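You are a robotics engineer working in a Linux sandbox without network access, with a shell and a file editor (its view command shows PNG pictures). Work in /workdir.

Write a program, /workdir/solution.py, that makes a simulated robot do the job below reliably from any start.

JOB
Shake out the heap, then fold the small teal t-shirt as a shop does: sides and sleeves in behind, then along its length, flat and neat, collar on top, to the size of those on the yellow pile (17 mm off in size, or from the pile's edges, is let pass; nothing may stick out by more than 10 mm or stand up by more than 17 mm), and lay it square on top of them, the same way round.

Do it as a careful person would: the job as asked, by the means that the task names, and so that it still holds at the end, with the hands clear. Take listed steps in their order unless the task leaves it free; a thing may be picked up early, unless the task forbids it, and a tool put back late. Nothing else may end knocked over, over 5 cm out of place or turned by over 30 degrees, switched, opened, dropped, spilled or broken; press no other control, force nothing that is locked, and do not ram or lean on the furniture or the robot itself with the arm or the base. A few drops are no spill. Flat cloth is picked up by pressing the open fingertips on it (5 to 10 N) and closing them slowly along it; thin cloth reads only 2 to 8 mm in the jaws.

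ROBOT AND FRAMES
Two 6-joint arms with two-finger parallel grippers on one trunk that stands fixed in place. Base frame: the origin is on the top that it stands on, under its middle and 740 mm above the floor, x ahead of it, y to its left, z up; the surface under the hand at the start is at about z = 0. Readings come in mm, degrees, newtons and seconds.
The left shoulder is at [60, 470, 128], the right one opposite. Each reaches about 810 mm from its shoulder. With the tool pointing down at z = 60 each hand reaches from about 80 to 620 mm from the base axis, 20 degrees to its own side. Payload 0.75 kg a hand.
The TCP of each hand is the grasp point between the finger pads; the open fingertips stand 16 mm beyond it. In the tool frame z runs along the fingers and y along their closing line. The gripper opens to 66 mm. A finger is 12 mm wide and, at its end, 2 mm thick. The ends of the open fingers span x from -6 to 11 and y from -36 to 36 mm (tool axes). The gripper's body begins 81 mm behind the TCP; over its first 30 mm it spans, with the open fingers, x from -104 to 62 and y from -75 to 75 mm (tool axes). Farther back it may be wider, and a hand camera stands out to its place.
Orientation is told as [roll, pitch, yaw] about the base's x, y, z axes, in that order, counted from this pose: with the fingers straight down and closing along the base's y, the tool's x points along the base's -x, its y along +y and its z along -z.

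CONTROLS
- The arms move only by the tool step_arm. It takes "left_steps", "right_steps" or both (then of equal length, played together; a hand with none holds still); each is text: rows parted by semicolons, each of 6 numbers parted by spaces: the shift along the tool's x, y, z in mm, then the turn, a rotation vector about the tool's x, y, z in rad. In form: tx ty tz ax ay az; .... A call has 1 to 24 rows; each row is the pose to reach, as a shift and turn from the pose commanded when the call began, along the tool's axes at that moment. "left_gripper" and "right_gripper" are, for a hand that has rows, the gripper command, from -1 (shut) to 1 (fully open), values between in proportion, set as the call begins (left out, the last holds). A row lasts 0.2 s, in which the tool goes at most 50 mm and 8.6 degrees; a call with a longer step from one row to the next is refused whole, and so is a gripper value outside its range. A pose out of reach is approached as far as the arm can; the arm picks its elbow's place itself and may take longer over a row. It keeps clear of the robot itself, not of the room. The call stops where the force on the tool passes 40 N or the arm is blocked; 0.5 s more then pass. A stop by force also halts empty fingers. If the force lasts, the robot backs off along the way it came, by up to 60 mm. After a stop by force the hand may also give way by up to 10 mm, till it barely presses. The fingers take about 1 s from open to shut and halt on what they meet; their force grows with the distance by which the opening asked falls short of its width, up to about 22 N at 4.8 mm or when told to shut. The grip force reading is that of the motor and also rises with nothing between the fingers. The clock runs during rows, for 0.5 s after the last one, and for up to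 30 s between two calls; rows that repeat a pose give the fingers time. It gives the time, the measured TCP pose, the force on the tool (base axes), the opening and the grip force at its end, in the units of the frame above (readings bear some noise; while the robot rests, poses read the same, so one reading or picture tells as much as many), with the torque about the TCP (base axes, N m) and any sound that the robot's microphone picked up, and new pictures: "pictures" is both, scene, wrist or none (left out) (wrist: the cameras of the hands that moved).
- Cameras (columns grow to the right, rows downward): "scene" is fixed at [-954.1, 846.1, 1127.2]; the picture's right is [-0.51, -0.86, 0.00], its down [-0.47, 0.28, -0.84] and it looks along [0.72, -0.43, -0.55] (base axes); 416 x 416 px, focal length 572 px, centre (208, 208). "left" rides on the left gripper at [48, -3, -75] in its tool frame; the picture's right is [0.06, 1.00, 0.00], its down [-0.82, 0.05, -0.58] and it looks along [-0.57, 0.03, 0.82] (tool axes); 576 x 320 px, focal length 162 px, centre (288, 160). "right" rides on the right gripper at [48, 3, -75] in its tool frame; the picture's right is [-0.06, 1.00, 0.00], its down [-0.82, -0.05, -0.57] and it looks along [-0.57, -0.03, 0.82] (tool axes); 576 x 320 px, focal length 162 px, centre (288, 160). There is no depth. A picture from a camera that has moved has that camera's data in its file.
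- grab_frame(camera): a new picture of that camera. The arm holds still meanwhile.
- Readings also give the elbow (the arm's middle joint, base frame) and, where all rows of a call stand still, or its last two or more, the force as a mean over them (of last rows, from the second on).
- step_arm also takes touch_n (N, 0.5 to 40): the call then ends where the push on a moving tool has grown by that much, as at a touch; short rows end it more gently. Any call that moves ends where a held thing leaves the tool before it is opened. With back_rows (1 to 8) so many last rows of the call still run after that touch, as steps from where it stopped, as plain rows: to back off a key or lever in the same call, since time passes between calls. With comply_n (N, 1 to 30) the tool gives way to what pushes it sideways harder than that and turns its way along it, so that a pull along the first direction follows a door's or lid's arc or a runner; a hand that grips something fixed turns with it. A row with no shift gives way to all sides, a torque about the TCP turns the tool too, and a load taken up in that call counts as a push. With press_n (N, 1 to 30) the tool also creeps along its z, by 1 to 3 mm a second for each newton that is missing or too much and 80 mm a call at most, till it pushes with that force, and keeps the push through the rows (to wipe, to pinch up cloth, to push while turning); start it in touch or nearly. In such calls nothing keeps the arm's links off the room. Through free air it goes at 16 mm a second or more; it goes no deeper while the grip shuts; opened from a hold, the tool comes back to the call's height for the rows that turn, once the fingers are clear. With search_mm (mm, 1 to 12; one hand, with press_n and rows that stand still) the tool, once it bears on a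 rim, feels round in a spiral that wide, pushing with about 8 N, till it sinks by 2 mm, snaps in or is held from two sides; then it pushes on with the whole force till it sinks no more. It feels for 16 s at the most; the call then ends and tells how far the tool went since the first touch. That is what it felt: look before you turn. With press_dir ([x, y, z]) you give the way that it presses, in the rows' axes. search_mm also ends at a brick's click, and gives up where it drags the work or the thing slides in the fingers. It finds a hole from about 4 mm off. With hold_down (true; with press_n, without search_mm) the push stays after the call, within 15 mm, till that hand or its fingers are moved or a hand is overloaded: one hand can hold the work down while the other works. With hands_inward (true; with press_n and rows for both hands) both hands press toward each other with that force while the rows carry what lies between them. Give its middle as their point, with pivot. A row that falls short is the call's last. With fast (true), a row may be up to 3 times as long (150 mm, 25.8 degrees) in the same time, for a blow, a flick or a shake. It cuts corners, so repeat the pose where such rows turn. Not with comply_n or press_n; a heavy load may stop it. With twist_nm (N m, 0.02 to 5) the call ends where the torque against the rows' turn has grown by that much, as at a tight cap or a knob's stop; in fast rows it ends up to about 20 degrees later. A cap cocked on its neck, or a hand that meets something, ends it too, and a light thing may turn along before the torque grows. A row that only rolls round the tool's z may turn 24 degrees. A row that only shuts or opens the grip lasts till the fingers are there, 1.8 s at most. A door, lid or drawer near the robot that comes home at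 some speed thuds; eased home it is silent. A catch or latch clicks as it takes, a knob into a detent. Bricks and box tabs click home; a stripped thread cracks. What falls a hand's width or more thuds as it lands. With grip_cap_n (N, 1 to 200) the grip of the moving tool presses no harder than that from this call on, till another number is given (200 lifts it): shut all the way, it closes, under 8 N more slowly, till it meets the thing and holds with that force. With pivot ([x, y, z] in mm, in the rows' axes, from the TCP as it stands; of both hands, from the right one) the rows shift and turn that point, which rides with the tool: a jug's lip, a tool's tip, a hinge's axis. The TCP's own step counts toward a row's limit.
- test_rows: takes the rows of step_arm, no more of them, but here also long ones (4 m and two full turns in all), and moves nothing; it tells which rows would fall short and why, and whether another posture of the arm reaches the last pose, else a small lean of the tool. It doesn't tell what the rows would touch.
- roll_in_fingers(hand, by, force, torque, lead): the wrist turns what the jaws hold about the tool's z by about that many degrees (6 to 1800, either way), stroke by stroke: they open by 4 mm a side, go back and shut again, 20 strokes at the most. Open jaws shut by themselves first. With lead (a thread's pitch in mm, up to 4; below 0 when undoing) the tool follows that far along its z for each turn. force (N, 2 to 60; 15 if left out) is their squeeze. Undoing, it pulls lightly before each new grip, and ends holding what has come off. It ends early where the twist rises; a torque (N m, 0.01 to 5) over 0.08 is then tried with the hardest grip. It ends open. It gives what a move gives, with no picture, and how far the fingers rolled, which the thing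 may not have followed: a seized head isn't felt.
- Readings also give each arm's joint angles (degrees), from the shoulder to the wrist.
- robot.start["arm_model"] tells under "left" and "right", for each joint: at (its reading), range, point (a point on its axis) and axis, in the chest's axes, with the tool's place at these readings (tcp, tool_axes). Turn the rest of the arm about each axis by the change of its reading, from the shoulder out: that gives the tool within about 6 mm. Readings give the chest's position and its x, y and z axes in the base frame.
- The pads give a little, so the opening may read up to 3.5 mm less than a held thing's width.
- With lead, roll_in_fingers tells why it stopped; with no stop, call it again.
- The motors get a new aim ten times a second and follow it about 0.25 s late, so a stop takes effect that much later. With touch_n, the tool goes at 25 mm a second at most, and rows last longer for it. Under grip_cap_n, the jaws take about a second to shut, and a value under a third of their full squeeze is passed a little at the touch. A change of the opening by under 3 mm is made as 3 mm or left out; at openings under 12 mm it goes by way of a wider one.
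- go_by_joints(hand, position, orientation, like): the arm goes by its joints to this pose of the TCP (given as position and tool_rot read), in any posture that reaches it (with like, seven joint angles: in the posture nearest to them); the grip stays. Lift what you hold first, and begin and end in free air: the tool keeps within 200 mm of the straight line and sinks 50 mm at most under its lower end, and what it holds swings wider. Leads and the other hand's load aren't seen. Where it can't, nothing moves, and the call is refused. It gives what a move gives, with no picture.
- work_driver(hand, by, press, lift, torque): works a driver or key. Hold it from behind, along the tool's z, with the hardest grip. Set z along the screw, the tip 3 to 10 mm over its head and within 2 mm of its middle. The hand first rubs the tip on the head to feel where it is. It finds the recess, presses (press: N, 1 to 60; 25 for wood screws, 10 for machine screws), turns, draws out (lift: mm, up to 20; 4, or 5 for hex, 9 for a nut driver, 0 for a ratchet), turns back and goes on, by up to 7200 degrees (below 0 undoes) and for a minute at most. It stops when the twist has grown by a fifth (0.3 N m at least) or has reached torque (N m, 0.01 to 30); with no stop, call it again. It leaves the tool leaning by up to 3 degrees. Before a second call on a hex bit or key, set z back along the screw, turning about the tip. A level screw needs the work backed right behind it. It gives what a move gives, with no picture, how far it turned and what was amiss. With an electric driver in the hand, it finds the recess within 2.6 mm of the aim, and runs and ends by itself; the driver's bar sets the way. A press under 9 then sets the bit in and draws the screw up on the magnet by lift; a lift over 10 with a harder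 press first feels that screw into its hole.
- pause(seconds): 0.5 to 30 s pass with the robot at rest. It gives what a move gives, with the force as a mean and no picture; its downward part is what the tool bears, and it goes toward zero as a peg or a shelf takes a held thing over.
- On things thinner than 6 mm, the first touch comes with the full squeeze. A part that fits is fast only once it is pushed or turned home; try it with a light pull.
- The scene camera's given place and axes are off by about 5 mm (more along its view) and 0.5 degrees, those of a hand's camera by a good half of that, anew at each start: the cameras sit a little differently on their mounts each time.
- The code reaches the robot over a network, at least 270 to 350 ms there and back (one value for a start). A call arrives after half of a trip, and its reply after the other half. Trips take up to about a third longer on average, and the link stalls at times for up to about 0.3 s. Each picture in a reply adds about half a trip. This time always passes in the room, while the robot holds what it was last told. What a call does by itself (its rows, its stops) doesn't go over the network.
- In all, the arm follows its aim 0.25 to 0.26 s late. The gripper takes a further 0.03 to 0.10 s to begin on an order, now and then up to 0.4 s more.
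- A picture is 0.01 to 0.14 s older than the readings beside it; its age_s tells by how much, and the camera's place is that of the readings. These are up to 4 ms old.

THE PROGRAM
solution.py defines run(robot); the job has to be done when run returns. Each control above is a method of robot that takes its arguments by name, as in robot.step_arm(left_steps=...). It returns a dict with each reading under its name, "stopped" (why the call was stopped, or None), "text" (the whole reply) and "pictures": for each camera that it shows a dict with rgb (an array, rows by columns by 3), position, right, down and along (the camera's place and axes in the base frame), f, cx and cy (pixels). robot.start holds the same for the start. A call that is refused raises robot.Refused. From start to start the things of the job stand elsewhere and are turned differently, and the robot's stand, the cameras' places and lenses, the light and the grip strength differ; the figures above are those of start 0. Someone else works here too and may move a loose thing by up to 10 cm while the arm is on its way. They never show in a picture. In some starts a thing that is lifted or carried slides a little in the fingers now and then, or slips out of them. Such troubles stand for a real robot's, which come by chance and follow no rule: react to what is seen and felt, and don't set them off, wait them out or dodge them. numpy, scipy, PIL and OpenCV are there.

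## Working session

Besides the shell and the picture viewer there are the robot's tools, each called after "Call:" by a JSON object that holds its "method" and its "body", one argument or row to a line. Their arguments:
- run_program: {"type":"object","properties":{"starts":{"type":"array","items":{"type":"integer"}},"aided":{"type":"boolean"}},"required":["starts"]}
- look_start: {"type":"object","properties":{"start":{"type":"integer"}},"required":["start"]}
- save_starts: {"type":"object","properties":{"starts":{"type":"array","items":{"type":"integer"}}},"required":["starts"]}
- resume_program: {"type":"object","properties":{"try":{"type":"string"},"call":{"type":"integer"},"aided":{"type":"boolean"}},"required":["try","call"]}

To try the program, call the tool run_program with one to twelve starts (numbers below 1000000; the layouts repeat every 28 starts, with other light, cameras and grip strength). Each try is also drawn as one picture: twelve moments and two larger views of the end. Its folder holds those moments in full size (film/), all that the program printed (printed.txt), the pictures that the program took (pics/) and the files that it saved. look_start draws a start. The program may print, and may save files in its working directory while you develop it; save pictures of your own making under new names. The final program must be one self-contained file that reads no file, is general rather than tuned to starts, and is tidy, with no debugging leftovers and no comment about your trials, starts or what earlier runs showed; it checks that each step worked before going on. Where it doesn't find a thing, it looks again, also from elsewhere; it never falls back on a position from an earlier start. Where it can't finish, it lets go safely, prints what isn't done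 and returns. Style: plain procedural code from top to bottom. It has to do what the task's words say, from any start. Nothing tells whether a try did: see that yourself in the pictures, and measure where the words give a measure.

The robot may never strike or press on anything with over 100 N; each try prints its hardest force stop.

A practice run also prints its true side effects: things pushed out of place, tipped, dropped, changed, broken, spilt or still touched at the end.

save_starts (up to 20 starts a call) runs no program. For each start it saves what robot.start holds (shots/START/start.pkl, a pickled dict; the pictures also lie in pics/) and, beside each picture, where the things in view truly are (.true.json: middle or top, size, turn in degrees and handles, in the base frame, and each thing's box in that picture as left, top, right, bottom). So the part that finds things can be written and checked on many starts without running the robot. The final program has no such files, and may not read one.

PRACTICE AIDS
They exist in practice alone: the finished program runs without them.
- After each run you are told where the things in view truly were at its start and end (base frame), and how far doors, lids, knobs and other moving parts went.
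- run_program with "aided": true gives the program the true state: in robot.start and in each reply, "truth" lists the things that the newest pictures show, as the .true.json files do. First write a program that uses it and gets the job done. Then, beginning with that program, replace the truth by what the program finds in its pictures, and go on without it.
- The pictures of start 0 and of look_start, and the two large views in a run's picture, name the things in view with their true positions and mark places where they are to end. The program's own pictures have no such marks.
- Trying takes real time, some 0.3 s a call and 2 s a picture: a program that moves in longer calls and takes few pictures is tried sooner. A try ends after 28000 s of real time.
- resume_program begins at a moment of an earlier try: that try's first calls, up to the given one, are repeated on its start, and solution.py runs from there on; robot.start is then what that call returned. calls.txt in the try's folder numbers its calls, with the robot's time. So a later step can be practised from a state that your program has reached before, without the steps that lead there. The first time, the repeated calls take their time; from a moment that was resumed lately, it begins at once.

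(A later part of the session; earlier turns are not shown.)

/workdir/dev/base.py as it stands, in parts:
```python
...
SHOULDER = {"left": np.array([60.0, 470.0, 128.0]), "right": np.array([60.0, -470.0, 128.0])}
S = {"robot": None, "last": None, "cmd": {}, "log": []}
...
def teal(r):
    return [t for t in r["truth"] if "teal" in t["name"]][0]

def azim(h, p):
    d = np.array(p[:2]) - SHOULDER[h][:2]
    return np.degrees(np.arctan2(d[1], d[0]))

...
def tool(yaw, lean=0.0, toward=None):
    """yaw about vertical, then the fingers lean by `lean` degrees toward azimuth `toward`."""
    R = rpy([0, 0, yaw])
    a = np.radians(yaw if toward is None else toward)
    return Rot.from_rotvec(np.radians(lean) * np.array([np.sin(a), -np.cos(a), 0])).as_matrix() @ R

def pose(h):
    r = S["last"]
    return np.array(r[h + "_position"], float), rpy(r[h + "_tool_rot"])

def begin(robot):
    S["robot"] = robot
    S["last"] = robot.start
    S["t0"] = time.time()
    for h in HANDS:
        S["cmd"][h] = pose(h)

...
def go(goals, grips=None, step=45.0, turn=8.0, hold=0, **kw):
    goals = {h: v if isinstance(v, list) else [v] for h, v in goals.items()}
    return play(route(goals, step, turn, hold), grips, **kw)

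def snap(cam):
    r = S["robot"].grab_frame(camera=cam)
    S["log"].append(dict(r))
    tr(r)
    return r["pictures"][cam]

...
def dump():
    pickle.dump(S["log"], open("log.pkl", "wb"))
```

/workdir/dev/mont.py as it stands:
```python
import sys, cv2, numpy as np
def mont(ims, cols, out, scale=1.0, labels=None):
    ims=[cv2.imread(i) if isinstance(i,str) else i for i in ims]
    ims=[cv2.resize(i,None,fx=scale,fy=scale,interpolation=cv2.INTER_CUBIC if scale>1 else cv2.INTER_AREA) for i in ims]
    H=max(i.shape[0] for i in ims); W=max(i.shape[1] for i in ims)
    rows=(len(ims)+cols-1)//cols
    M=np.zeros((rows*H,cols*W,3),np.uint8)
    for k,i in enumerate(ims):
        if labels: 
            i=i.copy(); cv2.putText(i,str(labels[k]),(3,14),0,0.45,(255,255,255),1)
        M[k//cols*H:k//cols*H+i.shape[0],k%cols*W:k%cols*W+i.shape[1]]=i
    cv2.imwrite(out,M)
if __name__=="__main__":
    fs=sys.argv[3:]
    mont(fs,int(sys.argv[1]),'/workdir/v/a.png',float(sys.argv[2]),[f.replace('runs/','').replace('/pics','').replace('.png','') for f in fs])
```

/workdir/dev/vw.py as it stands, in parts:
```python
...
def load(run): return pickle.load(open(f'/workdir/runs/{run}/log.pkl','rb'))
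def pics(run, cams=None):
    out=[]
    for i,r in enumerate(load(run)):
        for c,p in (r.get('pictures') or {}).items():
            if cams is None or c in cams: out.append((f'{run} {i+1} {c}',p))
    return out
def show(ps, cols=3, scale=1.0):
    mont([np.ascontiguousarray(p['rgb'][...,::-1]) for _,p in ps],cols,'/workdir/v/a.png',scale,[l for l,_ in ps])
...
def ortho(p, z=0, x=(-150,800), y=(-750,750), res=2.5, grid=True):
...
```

View /workdir/v/a.png

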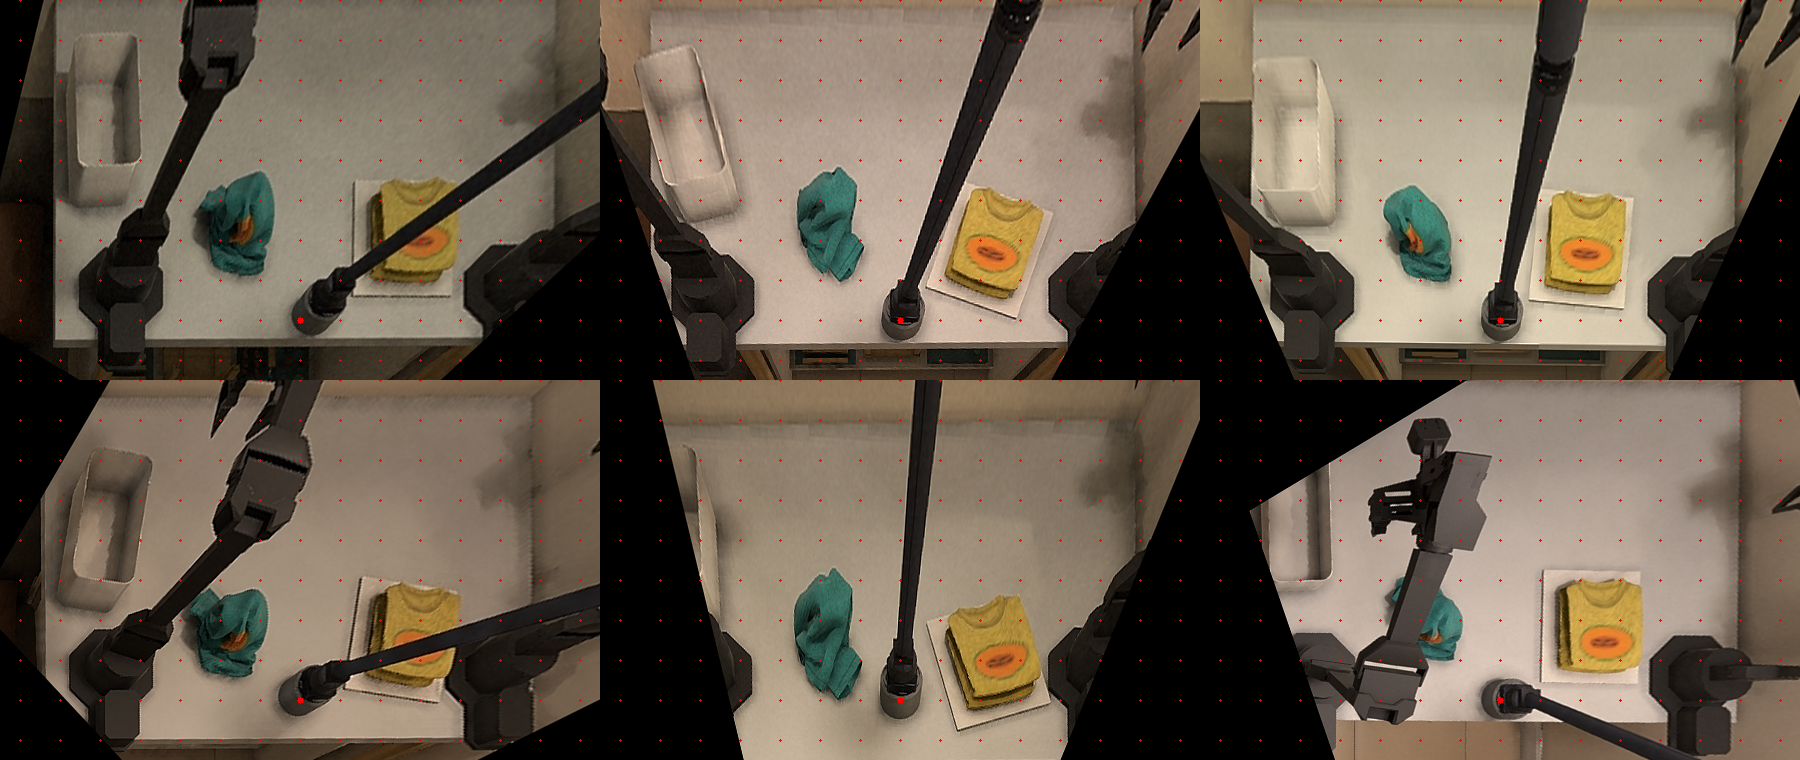

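```bash
cd /workdir; cat >> dev/base.py <<'EOF'

def posture(h, p, R):
    """Elbow place, wrist distance and wrist bend of the arm at a pose."""
    w = np.asarray(p, float) - 199.7 * R[:, 2]
    v = w - SHOULDER[h]
    d = np.linalg.norm(v)
    r = np.hypot(v[0], v[1])
    up = np.arctan2(v[2], r) + np.arccos(np.clip((306 ** 2 + d * d - 300 ** 2) / (2 * 306 * d), -1, 1))
    e = SHOULDER[h] + 306 * np.array([np.cos(up) * v[0] / r, np.cos(up) * v[1] / r, np.sin(up)])
    f = (w - e) / np.linalg.norm(w - e)
    return e, d, np.degrees(np.arccos(np.clip(f @ R[:, 2], -1, 1)))
EOF
cat > dev/e3.py <<'EOF'
def run(robot):
    begin(robot)
    snap("scene")
    t = teal(S["log"][-1])
    p = np.array(t["own_corners"][3]) + [0, 0, 15]
    yaw = azim("right", p)
    R = tool(yaw, 75)
    u = np.array([np.cos(np.radians(yaw)), np.sin(np.radians(yaw)), 0])
    r = go({"right": [([330, -200, 230], tool(45, 30)), (p - 110 * u, tool(yaw, 60))]}, pictures="both")
    p = np.array(teal(r)["own_corners"][3]) + [0, 0, 15]
    r = go({"right": (p + 5 * u, R)}, step=30, pictures="both")
    r = go({"right": (None, None)}, {"right": -1}, pictures="both")
    r = go({"left": [([330, 200, 480], tool(-50, 50)), ([400, 320, 450], tool(-30, 40))], "right": [([350, -50, 350], tool(60, 60)), ([400, -130, 450], tool(50, 45))]}, hold=5, pictures="both")
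    dump()
EOF
cat dev/base.py dev/e3.py > solution.py
```

```text
(no output)
```

Call:
{"method": "resume_program", "body": {
  "try": "006_start0",
  "call": 8,
  "aided": true
}}

```text
start 0: the program ran to its end; ended at 32 s after 5 calls; force stops 0; side effects: child shirt is still touched; picture: runs/007_start0/film.png
truly, at the start (base frame, mm): small teal t-shirt middle [190.0, 198.0, 37.0], its own corners (two of the hem, then the upper outer ends) [[197.0, 131.0, 1.0], [188.0, 189.0, 2.0], [297.0, 232.0, 1.0], [116.0, 143.0, 1.0]], the middle of its top edge [213.0, 241.0, 7.0], 18% lying open; washing basket middle [416.0, 529.0, 45.0], turned -178.0 degrees; folded yellow t-shirt middle [185.0, -220.0, 39.0], turned -89.0 degrees; folded yellow t-shirt middle [183.0, -217.0, 18.0], turned -92.0 degrees; right ironing board middle [182.0, -217.0, 4.0], turned -91.0 degrees
truly, at the end (base frame, mm): small teal t-shirt middle [310.0, 114.0, 290.0], its own corners (two of the hem, then the upper outer ends) [[306.0, 209.0, 64.0], [260.0, 148.0, 214.0], [327.0, 129.0, 542.0], [309.0, -3.0, 209.0]], the middle of its top edge [333.0, 95.0, 303.0], 14% lying open; folded yellow t-shirt middle [185.0, -220.0, 39.0], turned -89.0 degrees; folded yellow t-shirt middle [183.0, -217.0, 18.0], turned -92.0 degrees; right ironing board middle [182.0, -217.0, 4.0], turned -91.0 degrees; blender chassis middle [625.0, 20.0, 744.0], turned -90.0 degrees
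```

```bash
cd /workdir; d=$(ls runs | tail -1); echo $d; cut -c1-330 runs/$d/trace.txt; python3 -c "
import sys; sys.path.insert(0,'dev')
from vw import *
show(pics('$d')[-9:],3,0.9)"
```

```text
007_start0
   TRUTH {'centre': [304.0, 79.0, 334.0], 'corners': [[296.0, 5.0, 212.0], [379.0, 60.0, 406.0], [273.0, 152.0, 130.0], [233.0, 122.0, 273.0]], 'top_z': 610.0, 'own_corners': [[270.0, 146.0, 122.0], [233.0, 122.0, 273.0], [311.0, 78.0, 599.0], [284.0, 37.0, 135.0]], 'lies_open': 0.1, 'neck': [362.0, 45.0, 366.0]}
[2]  t=24.4 real=14 stop=None l:[301.3, 95.1, 592.4] [0.2, -79.2, -57.1] F[3.2, -3.3, 5.4] o3.1 g22.4 r:[239.7, -61.0, 156.6] [-1.9, -60.2, 68.2] F[1.3, 0.9, 2.7] o66.0 g0.0
   TRUTH {'centre': [303.0, 79.0, 334.0], 'corners': [[315.0, 10.0, 242.0], [378.0, 108.0, 197.0], [244.0, 151.0, 153.0], [246.0, 70.0, 257.0]], 'top_z': 610.0, 'own_corners': [[263.0, 145.0, 123.0], [229.0, 119.0, 274.0], [311.0, 78.0, 599.0], [283.0, 37.0, 135.0]], 'lies_open': 0.1, 'neck': [361.0, 46.0, 366.0]}
[3]  t=26.2 real=22 stop=None l:[301.2, 95.2, 592.5] [0.2, -79.2, -57.2] F[2.4, -2.7, 3.4] o3.1 g22.2 r:[283.9, 41.1, 148.8] [-1.7, -73.9, 67.6] F[-2.7, -5.1, 1.9] o66.0 g0.0
   TRUTH {'centre': [303.0, 80.0, 334.0], 'corners': [[296.0, 5.0, 212.0], [381.0, 70.0, 411.0], [266.0, 152.0, 130.0], [229.0, 118.0, 274.0]], 'top_z': 611.0, 'own_corners': [[263.0, 145.0, 123.0], [229.0, 118.0, 274.0], [311.0, 78.0, 599.0], [285.0, 37.0, 135.0]], 'lies_open': 0.1, 'neck': [362.0, 46.0, 366.0]}
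[4]  t=28.3 real=31 stop=None l:[301.0, 95.4, 592.6] [0.2, -79.2, -57.2] F[1.5, -3.5, 3.8] o3.1 g21.5 r:[283.6, 42.2, 148.8] [-1.2, -74.1, 67.3] F[-0.8, -5.0, 0.9] o2.4 g21.8
   TRUTH {'centre': [306.0, 78.0, 334.0], 'corners': [[367.0, 34.0, 331.0], [379.0, 117.0, 198.0], [239.0, 143.0, 153.0], [283.0, 17.0, 169.0]], 'top_z': 611.0, 'own_corners': [[259.0, 139.0, 122.0], [228.0, 108.0, 273.0], [311.0, 79.0, 599.0], [290.0, 33.0, 136.0]], 'lies_open': 0.11, 'neck': [364.0, 40.0, 368.0]}
[5]  t=31.0 real=48 stop=None l:[315.8, 146.2, 539.7] [-1.1, -65.1, -52.9] F[2.1, -3.5, 4.6] o3.1 g21.9 r:[308.1, 6.1, 221.0] [0.2, -67.1, 63.2] F[0.9, 0.6, -2.0] o2.4 g22.0
       right hand out of reach, approached as far as the arm can row 3 (row 3: the arm can't take that pose from this posture; short by 17.0 mm and 1.0 degrees)
   TRUTH {'centre': [303.0, 118.0, 290.0], 'corners': [[304.0, -14.0, 243.0], [329.0, 172.0, 497.0], [258.0, 216.0, 104.0], [248.0, 12.0, 255.0]], 'top_z': 555.0, 'own_corners': [[283.0, 218.0, 67.0], [253.0, 180.0, 218.0], [327.0, 129.0, 542.0], [309.0, -3.0, 209.0]], 'lies_open': 0.13, 'neck': [331.0, 96.0, 303.0]}
```

View /workdir/v/a.png

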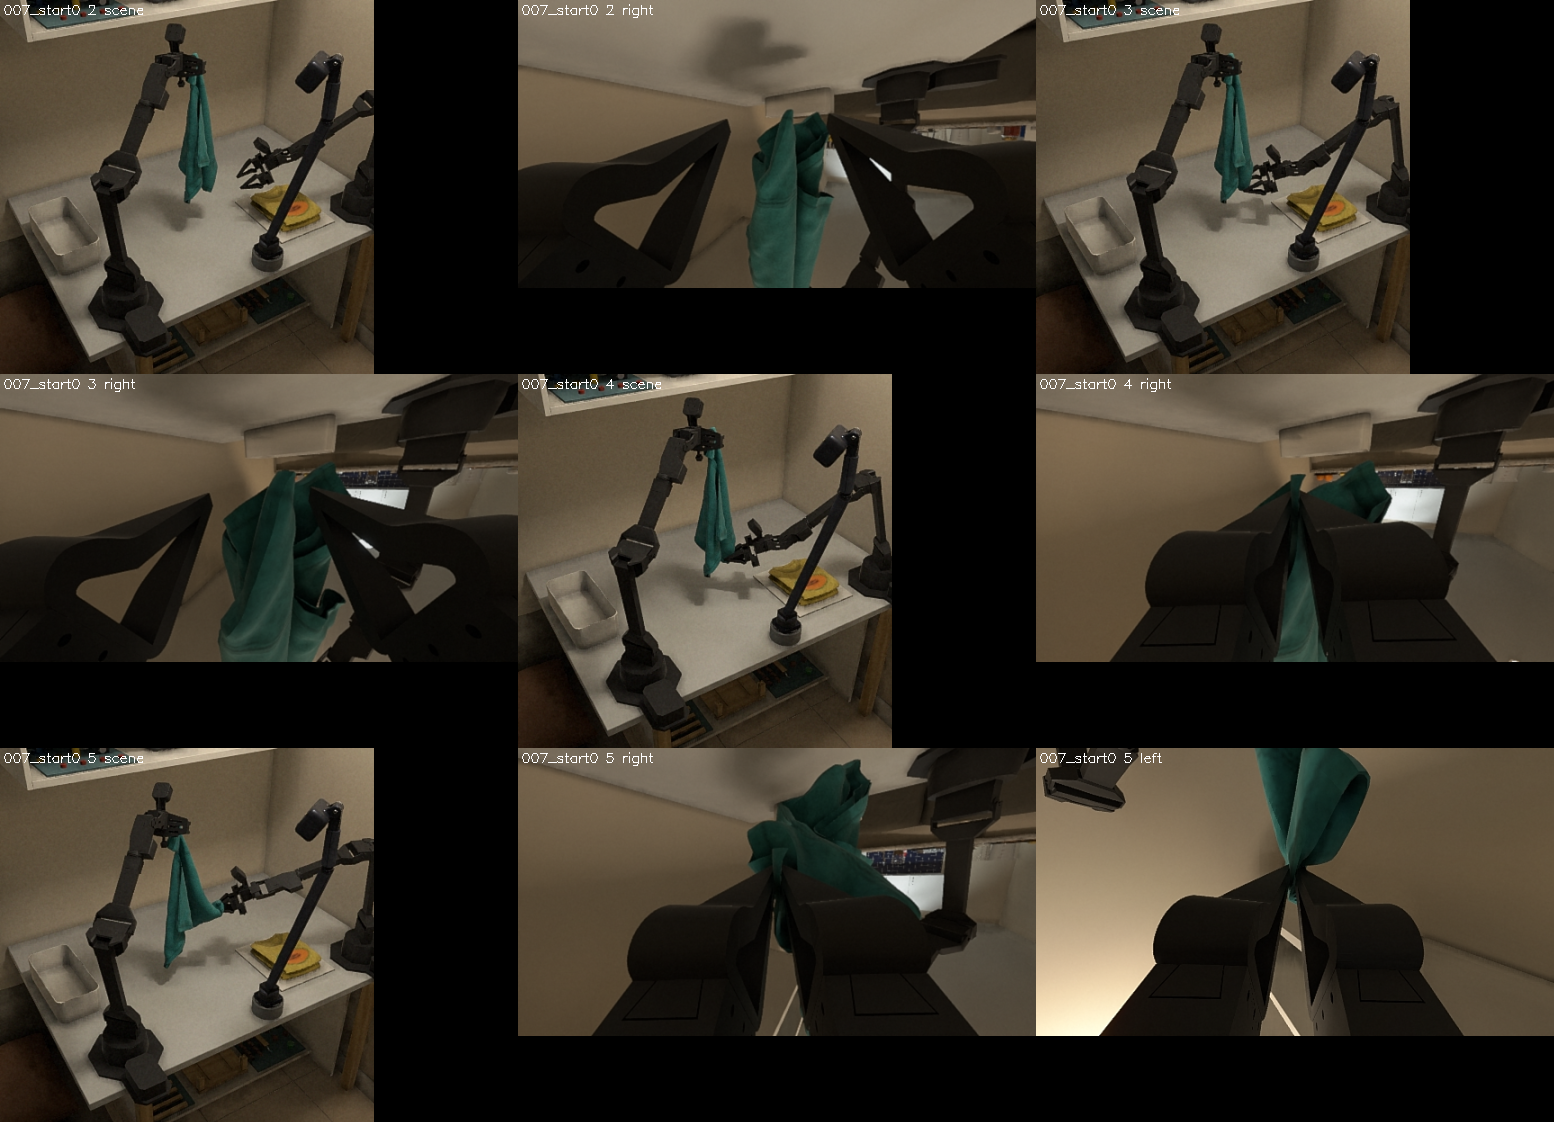

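```bash
cd /workdir; cat runs/007_start0/calls.txt | tail -3; cat > dev/e3.py <<'EOF'
def aim(h, p, lean):
    return (p, tool(azim(h, p), lean))

def run(robot):
    begin(robot)
    r = go({"left": [aim("left", [330, 200, 480], 50), aim("left", [380, 320, 450], 30)], "right": [aim("right", [350, -50, 300], 45), aim("right", [380, -120, 450], 40)]}, hold=5, pictures="both")
    r = go({"left": aim("left", [380, 330, 450], 30), "right": aim("right", [380, -130, 450], 40)}, hold=5, pictures="both")
    r = go({"left": [aim("left", [200, 330, 400], 15), aim("left", [220, 330, 330], 15), aim("left", [450, 330, 100], 20), aim("left", [550, 330, 30], 20)], "right": [aim("right", [200, -130, 400], 15), aim("right", [220, -130, 330], 15), aim("right", [450, -130, 100], 20), aim("right", [550, -130, 30], 20)]}, step=35, pictures="both")
    r = go({"left": (None, None), "right": (None, None)}, {"left": 0, "right": 0})
    r = go({"left": [aim("left", [550, 330, 130], 20), aim("left", [330, 200, 380], 0)], "right": [aim("right", [550, -130, 130], 20), aim("right", [350, -50, 330], 20)]}, {"left": 1, "right": 1}, pictures="both")
    r = go({"left": aim("left", [330, 200, 300], -10), "right": aim("right", [350, -350, 330], 0)}, pictures="both")
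    dump()
EOF
cat dev/base.py dev/e3.py > solution.py
```

```text
11 26.2 s step_arm
12 28.3 s step_arm
13 31.0 s step_arm
```

Call:
{"method": "resume_program", "body": {
  "try": "007_start0",
  "call": 12,
  "aided": true
}}

```text
start 0: the program ran to its end; ended at 49 s after 6 calls; force stops 0; side effects: none; picture: runs/008_start0/film.png
truly, at the start (base frame, mm): small teal t-shirt middle [190.0, 198.0, 37.0], its own corners (two of the hem, then the upper outer ends) [[197.0, 131.0, 1.0], [188.0, 189.0, 2.0], [297.0, 232.0, 1.0], [116.0, 143.0, 1.0]], the middle of its top edge [213.0, 241.0, 7.0], 18% lying open; washing basket middle [416.0, 529.0, 45.0], turned -178.0 degrees; folded yellow t-shirt middle [185.0, -220.0, 39.0], turned -89.0 degrees; folded yellow t-shirt middle [183.0, -217.0, 18.0], turned -92.0 degrees; right ironing board middle [182.0, -217.0, 4.0], turned -91.0 degrees
truly, at the end (base frame, mm): small teal t-shirt middle [458.0, 108.0, 6.0], its own corners (two of the hem, then the upper outer ends) [[252.0, -32.0, 2.0], [250.0, 267.0, 7.0], [562.0, 323.0, 8.0], [582.0, -136.0, 2.0]], the middle of its top edge [492.0, 96.0, 2.0], 78% lying open; folded yellow t-shirt middle [185.0, -220.0, 39.0], turned -89.0 degrees; folded yellow t-shirt middle [183.0, -217.0, 18.0], turned -92.0 degrees; right ironing board middle [182.0, -217.0, 4.0], turned -91.0 degrees; washing basket middle [416.0, 529.0, 45.0], turned -178.0 degrees
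```

```bash
cd /workdir; d=$(ls runs | tail -1); echo $d; cut -c1-330 runs/$d/trace.txt; python3 -c "
import sys; sys.path.insert(0,'dev')
from vw import *
p=pics('$d'); show(p[:9]+p[-6:],3,0.9)"
```

```text
008_start0
[1]  t=32.2 real=23 stop=None l:[379.6, 323.0, 453.1] [-1.3, -30.6, -24.8] F[-5.0, 0.9, -8.3] o3.1 g21.7 r:[376.2, -121.3, 447.8] [0.8, -40.7, 47.8] F[-4.2, -3.4, -8.0] o2.4 g22.1
   TRUTH {'centre': [375.0, 116.0, 341.0], 'corners': [[364.0, -129.0, 443.0], [388.0, -121.0, 425.0], [406.0, 325.0, 440.0], [348.0, 324.0, 399.0]], 'top_z': 465.0, 'own_corners': [[382.0, -17.0, 134.0], [358.0, 276.0, 142.0], [396.0, 313.0, 442.0], [368.0, -128.0, 439.0]], 'lies_open': 0.14, 'neck': [392.0, 102.0, 367.0]}
[2]  t=34.7 real=41 stop=None l:[382.7, 329.0, 451.3] [-1.1, -30.4, -24.0] F[4.1, -3.7, 5.1] o3.1 g21.7 r:[378.1, -125.5, 441.1] [0.5, -39.8, 47.4] F[5.4, 5.6, 3.5] o2.4 g22.2
   TRUTH {'centre': [379.0, 119.0, 341.0], 'corners': [[366.0, -133.0, 437.0], [391.0, -123.0, 417.0], [409.0, 332.0, 438.0], [352.0, 327.0, 397.0]], 'top_z': 458.0, 'own_corners': [[381.0, -12.0, 132.0], [360.0, 280.0, 143.0], [399.0, 319.0, 440.0], [370.0, -132.0, 433.0]], 'lies_open': 0.16, 'neck': [398.0, 105.0, 369.0]}
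[3]  t=40.5 real=73 stop=None l:[547.3, 320.4, 33.9] [-1.4, -20.0, -16.2] F[-6.6, 0.7, 1.7] o3.1 g22.1 r:[542.9, -123.8, 29.3] [0.6, -20.4, 35.7] F[-8.6, -4.7, 0.2] o2.4 g21.9
   TRUTH {'centre': [456.0, 109.0, 8.0], 'corners': [[250.0, -37.0, 12.0], [554.0, -124.0, 8.0], [572.0, 330.0, 13.0], [248.0, 266.0, 7.0]], 'top_z': 43.0, 'own_corners': [[252.0, -32.0, 2.0], [248.0, 266.0, 7.0], [564.0, 317.0, 18.0], [534.0, -133.0, 24.0]], 'lies_open': 0.75, 'neck': [492.0, 97.0, 2.0]}
[4]  t=42.9 real=86 stop=None l:[550.4, 323.5, 33.9] [-1.2, -20.3, -15.7] F[-5.7, 1.1, 0.1] o33.0 g0.1 r:[542.6, -122.2, 29.4] [0.8, -20.5, 35.7] F[3.5, 2.6, -0.2] o33.3 g0.0
[5]  t=45.9 real=93 stop=None l:[331.2, 203.0, 381.0] [-0.2, -1.4, -45.0] F[-6.6, 5.9, -8.0] o66.0 g0.1 r:[346.9, -49.8, 329.5] [0.2, -20.5, 55.7] F[-4.9, -8.8, -8.0] o66.0 g0.1
       left hand out of reach, approached as far as the arm can row 11 (row 11: joint 5 at its end (1 is at the shoulder); short by 4.0 mm and 0.0 degrees)
   TRUTH {'centre': [458.0, 108.0, 6.0], 'corners': [[250.0, -37.0, 12.0], [582.0, -136.0, 2.0], [577.0, 331.0, 9.0], [250.0, 267.0, 7.0]], 'top_z': 26.0, 'own_corners': [[252.0, -32.0, 2.0], [250.0, 267.0, 7.0], [562.0, 323.0, 8.0], [582.0, -136.0, 2.0]], 'lies_open': 0.78, 'neck': [492.0, 96.0, 2.0]}
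[6]  t=48.5 real=96 stop=None l:[335.0, 199.0, 297.2] [-0.2, 9.4, -44.9] F[7.7, -7.6, 5.4] o66.0 g0.1 r:[354.8, -347.4, 322.8] [1.2, -0.3, 22.5] F[5.6, 2.4, 4.4] o66.0 g0.1
   TRUTH {'centre': [458.0, 108.0, 6.0], 'corners': [[250.0, -37.0, 12.0], [582.0, -136.0, 2.0], [577.0, 331.0, 9.0], [250.0, 267.0, 7.0]], 'top_z': 26.0, 'own_corners': [[252.0, -32.0, 2.0], [250.0, 267.0, 7.0], [562.0, 323.0, 8.0], [582.0, -136.0, 2.0]], 'lies_open': 0.78, 'neck': [492.0, 96.0, 2.0]}
```

View /workdir/v/a.png

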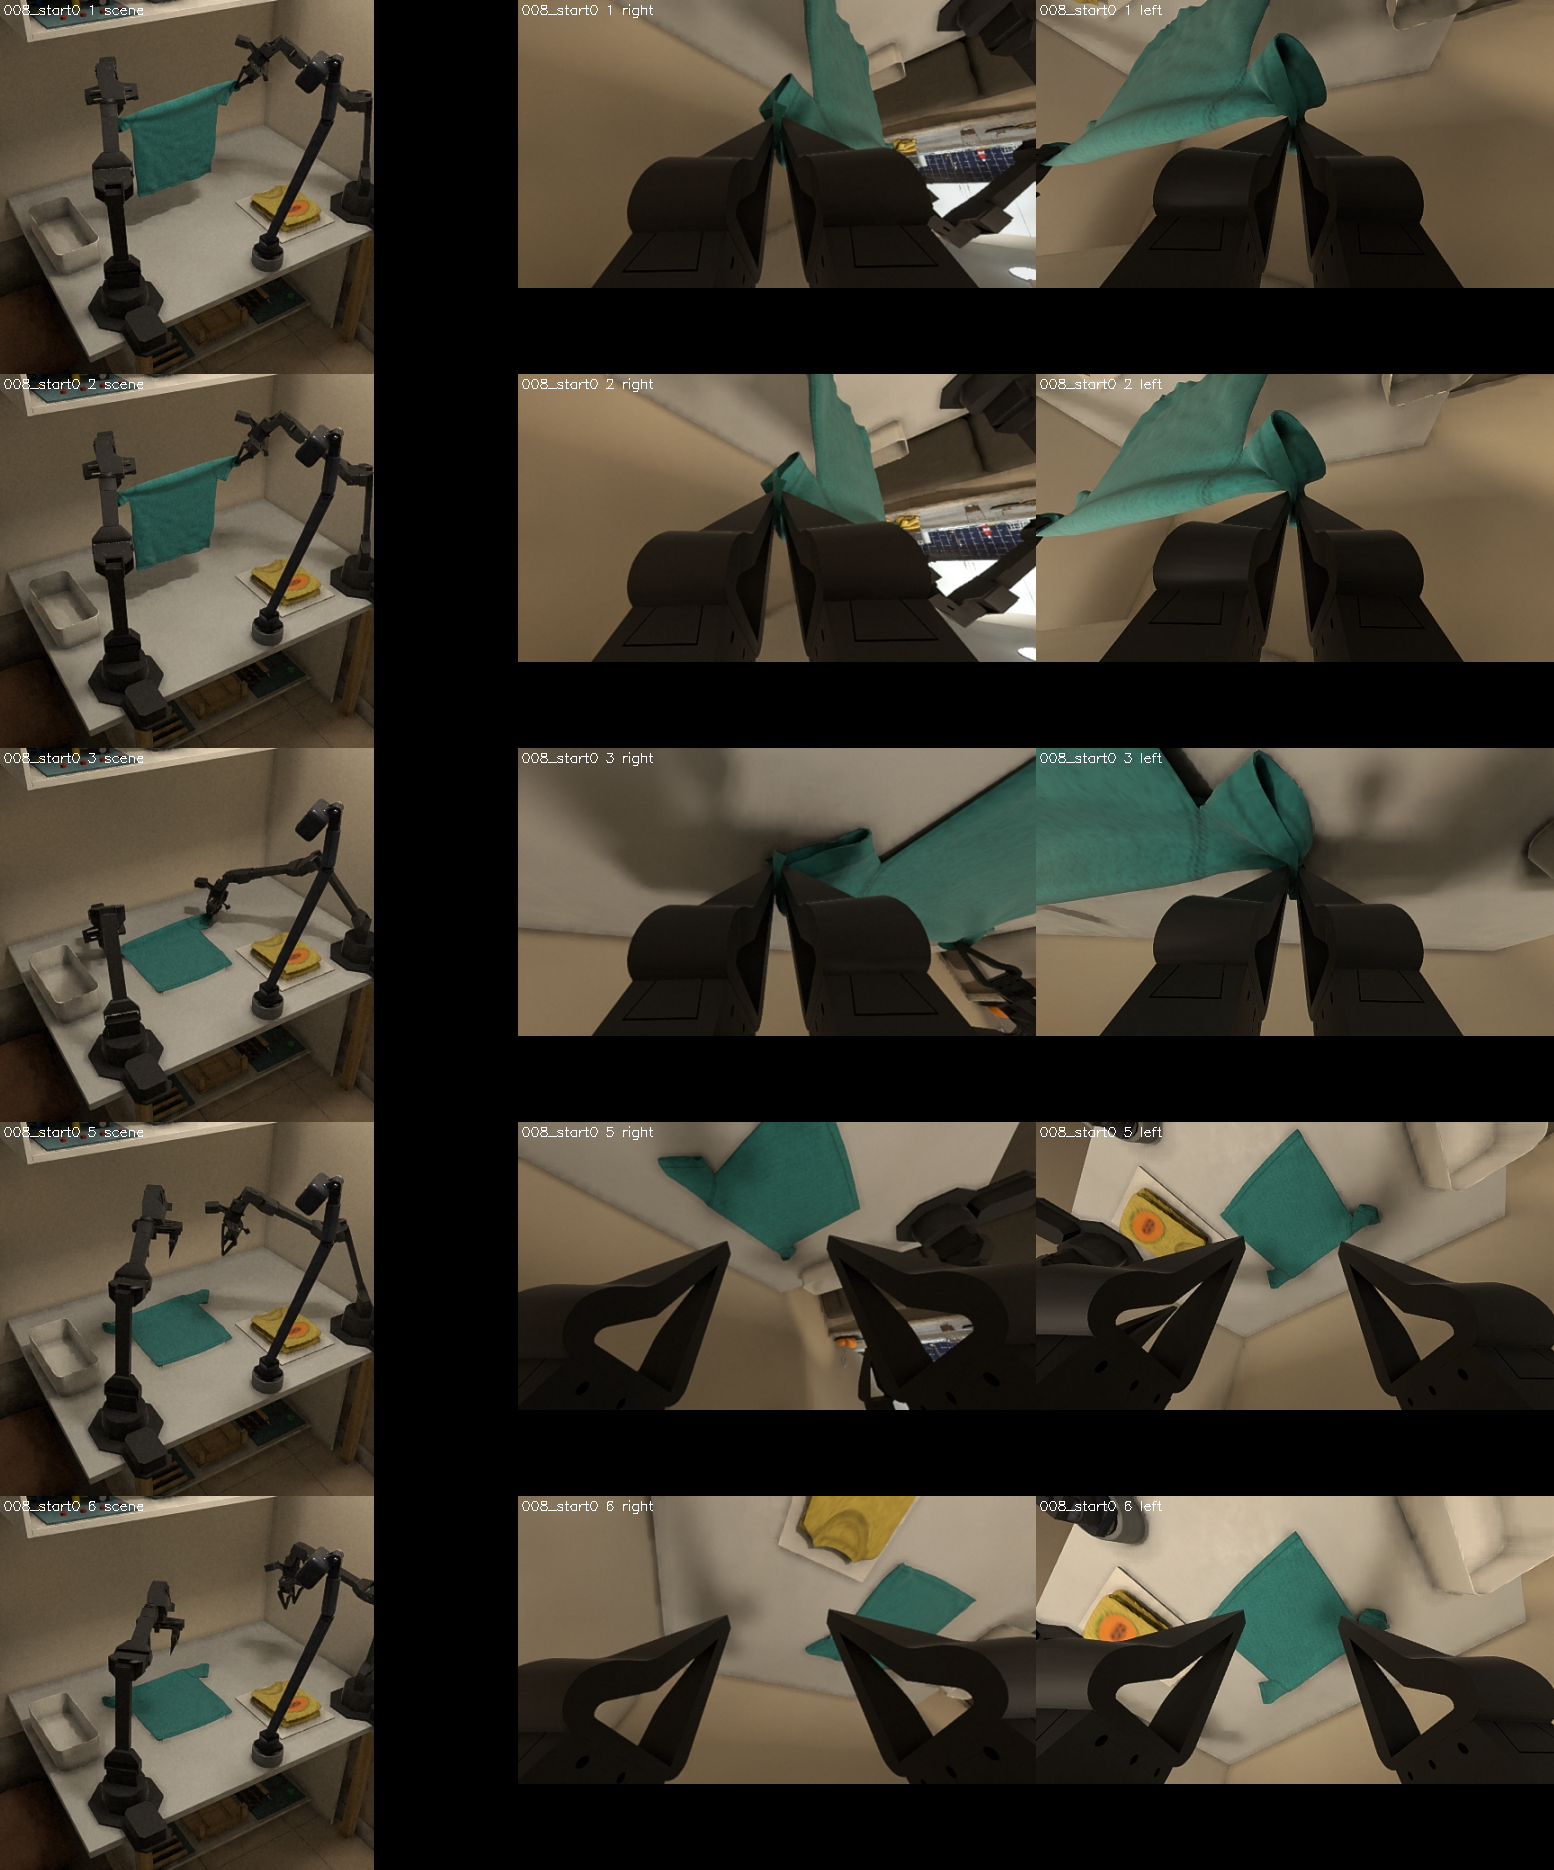

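```bash
cd /workdir; cat >> dev/vw.py <<'EOF'
def box(t, top=True):
    a=np.radians(t['yaw']); u=np.array([np.cos(a),np.sin(a),0]); v=np.array([-np.sin(a),np.cos(a),0])
    c=np.array(t['centre'],float); c[2]=t['foot_top_z'][1 if top else 0]
    return np.array([c+sx*u*t['size'][0]/2+sy*v*t['size'][1]/2 for sx,sy in((1,1),(1,-1),(-1,-1),(-1,1))])
EOF
python3 -c "
import sys; sys.path.insert(0,'dev')
from vw import *
L=load('008_start0')
ims=[]
for r in L[-2:]:
  for c in ('left','right','scene'):
    p=r['pictures'][c]
    im=ortho(p,0,(-50,720),(-450,500),1.6,False)
    def P(q): return (int((500-q[1])/1.6),int((720-q[0])/1.6))
    for t in r['truth']:
        if 'teal' in t['name']:
            for q in t['own_corners']+[t['neck']]: cv2.circle(im,P(q),3,(0,0,255),-1)
        if 'board' in t['name']:
            cv2.polylines(im,[np.array([P(q) for q in box(t)])],True,(0,0,255))
    cv2.circle(im,P((0,0)),3,(0,0,255),-1)
    ims.append(im)
mont(ims,3,'v/a.png')
"
```

```text
(no output)
```

View /workdir/v/a.png

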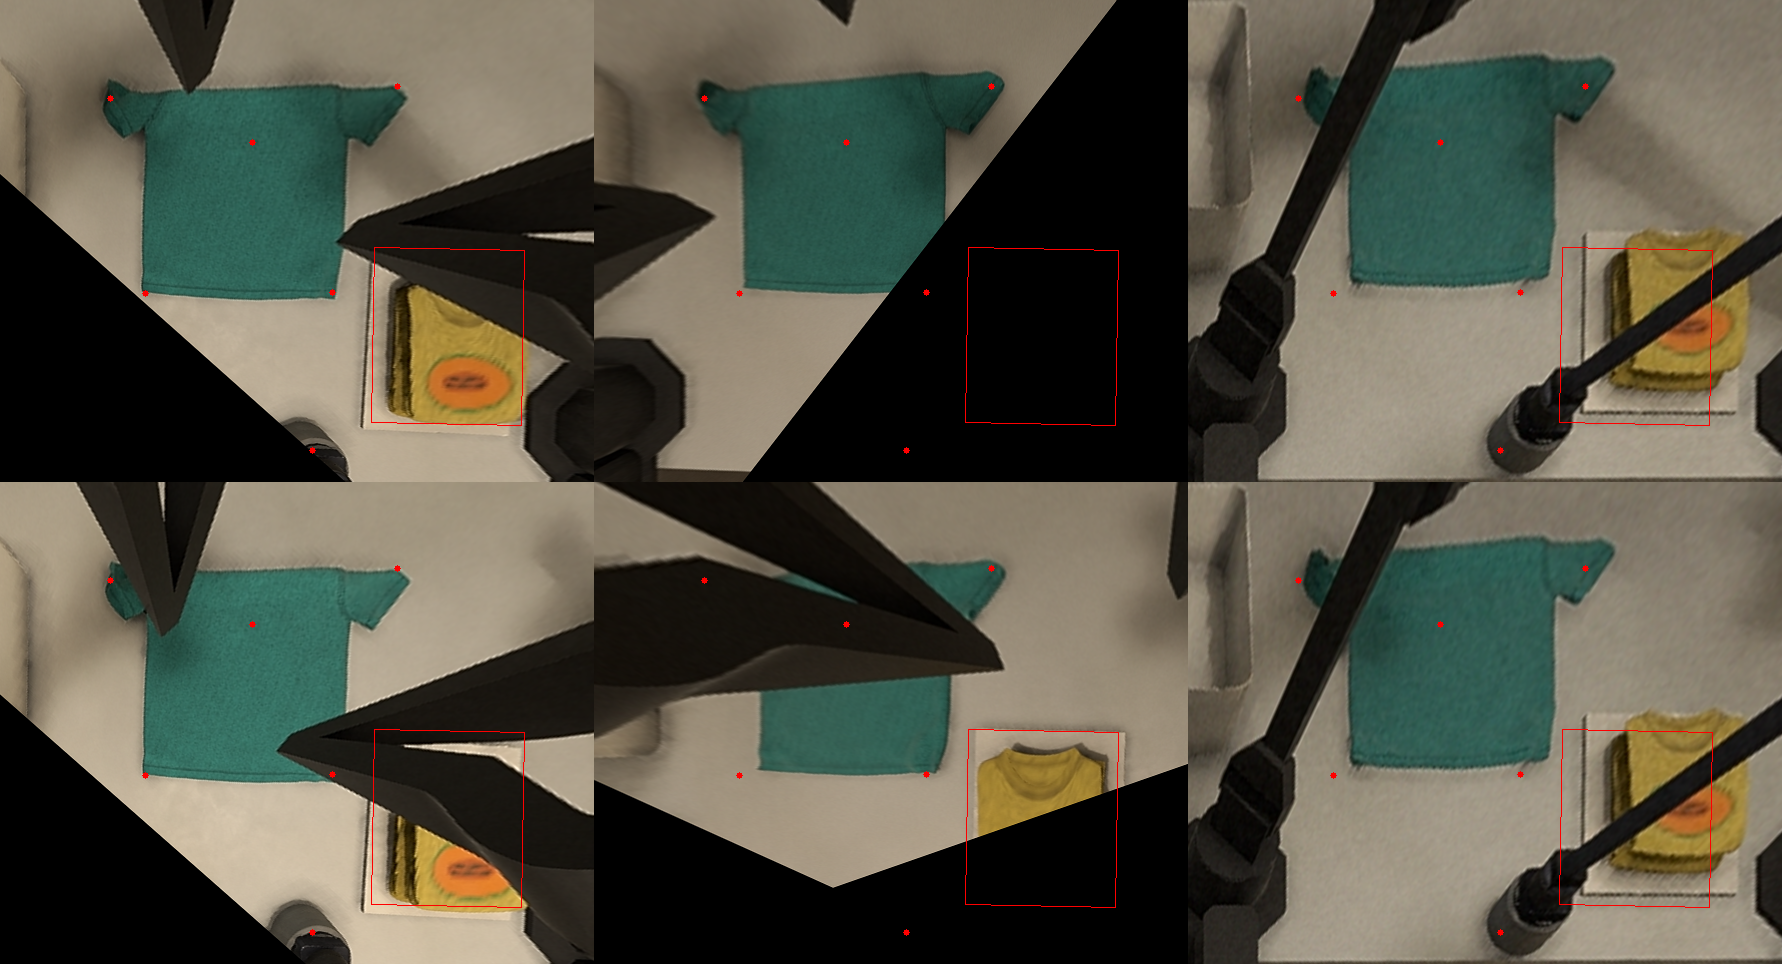

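```bash
cd /workdir; cat >> dev/base.py <<'EOF'

def aim(h, p, lean=0.0, roll=0.0):
    """Fingers lean away from the shoulder; roll turns the hand about its fingers."""
    return (np.array(p, float), tool(azim(h, p), lean) @ Rot.from_rotvec([0, 0, np.radians(roll)]).as_matrix())
EOF
cat > dev/e4.py <<'EOF'
PL = [([230, 280, 370], 0, 0), ([330, 180, 350], 10, 50), ([250, 80, 300], 15, 0), ([400, 80, 260], 20, 90), ([330, 150, 330], 20, 150), ([280, -60, 200], 35, 60), ([250, -80, 220], 40, -20), ([450, 250, 200], 0, -60), ([260, 250, 260], -15, -90), ([330, 200, 420], 30, -140), ([330, 200, 420], 30, -60), ([420, 200, 60], 10, 0)]
PR = [([300, -250, 370], 0, 0), ([330, -200, 350], 10, -50), ([300, -300, 300], -10, 0), ([380, -330, 260], 0, -90), ([330, -250, 330], 20, -150), ([400, -400, 250], 0, -60), ([380, -420, 300], 0, 0), ([300, 0, 250], 25, 30), ([260, -100, 260], 5, 90), ([330, -200, 420], 30, 140), ([330, -200, 420], 30, 60), ([420, -150, 100], 10, 0)]
def run(robot):
    begin(robot)
    S["log"].append(dict(robot.start))
    for a, b in zip(PL, PR):
        go({"left": aim("left", *a), "right": aim("right", *b)}, hold=2, pictures="wrist")
    for a, b in (([420, 200], [450, -150]), ([560, 250], [560, -120]), ([380, 100], [400, -330])):
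        go({"left": aim("left", a + [60], 15), "right": aim("right", b + [60], 15)})
        go({"left": aim("left", a + [30], 15), "right": aim("right", b + [30], 15)})
        for h, q in (("left", a), ("right", b)):
            go({h: aim(h, q + [0], 15)}, step=6, touch_n=5, pictures="wrist")
        go({"left": aim("left", a + [60], 15), "right": aim("right", b + [60], 15)})
    dump()
if __name__ == "__main__":
    for h, P in (("left", PL), ("right", PR)):
        for a in P:
            e, d, b = posture(h, *aim(h, *a)); print(h, a, e.round(), round(d), round(b))
EOF
cat dev/base.py dev/e4.py > solution.py; python3 solution.py
```

```text
left ([230, 280, 370], 0, 0) [ 52. 479. 434.] 510 117
left ([330, 180, 350], 10, 50) [121. 405. 421.] 553 105
left ([250, 80, 300], 15, 0) [100. 388. 420.] 528 89
left ([400, 80, 260], 20, 90) [161. 354. 392.] 551 81
left ([330, 150, 330], 20, 150) [102. 421. 427.] 524 88
left ([280, -60, 200], 35, 60) [121. 322. 389.] 516 50
left ([250, -80, 220], 40, -20) [110. 324. 392.] 515 46
left ([450, 250, 200], 0, -60) [189. 397. 396.] 524 91
left ([260, 250, 260], -15, -90) [ 94. 433. 430.] 477 109
left ([330, 200, 420], 30, -140) [ 80. 450. 433.] 544 92
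left ([330, 200, 420], 30, -60) [ 80. 450. 433.] 544 92
left ([420, 200, 60], 10, 0) [179. 380. 395.] 435 53
right ([300, -250, 370], 0, 0) [ 105. -429.  428.] 549 118
right ([330, -200, 350], 10, -50) [ 112. -418.  425.] 544 104
right ([300, -300, 300], -10, 0) [  89. -449.  432.] 494 112
right ([380, -330, 260], 0, -90) [ 107. -450.  430.] 482 96
right ([330, -250, 330], 20, -150) [  54. -475.  434.] 480 86
right ([400, -400, 250], 0, -60) [ 107. -460.  430.] 473 94
right ([380, -420, 300], 0, 0) [  91. -465.  432.] 493 103
right ([300, 0, 250], 25, 30) [ 126. -341.  397.] 537 71
right ([260, -100, 260], 5, 90) [ 111. -376.  415.] 522 93
right ([330, -200, 420], 30, 140) [  80. -450.  433.] 544 92
right ([330, -200, 420], 30, 60) [  80. -450.  433.] 544 92
right ([420, -150, 100], 10, 0) [ 181. -363.  388.] 478 62
```

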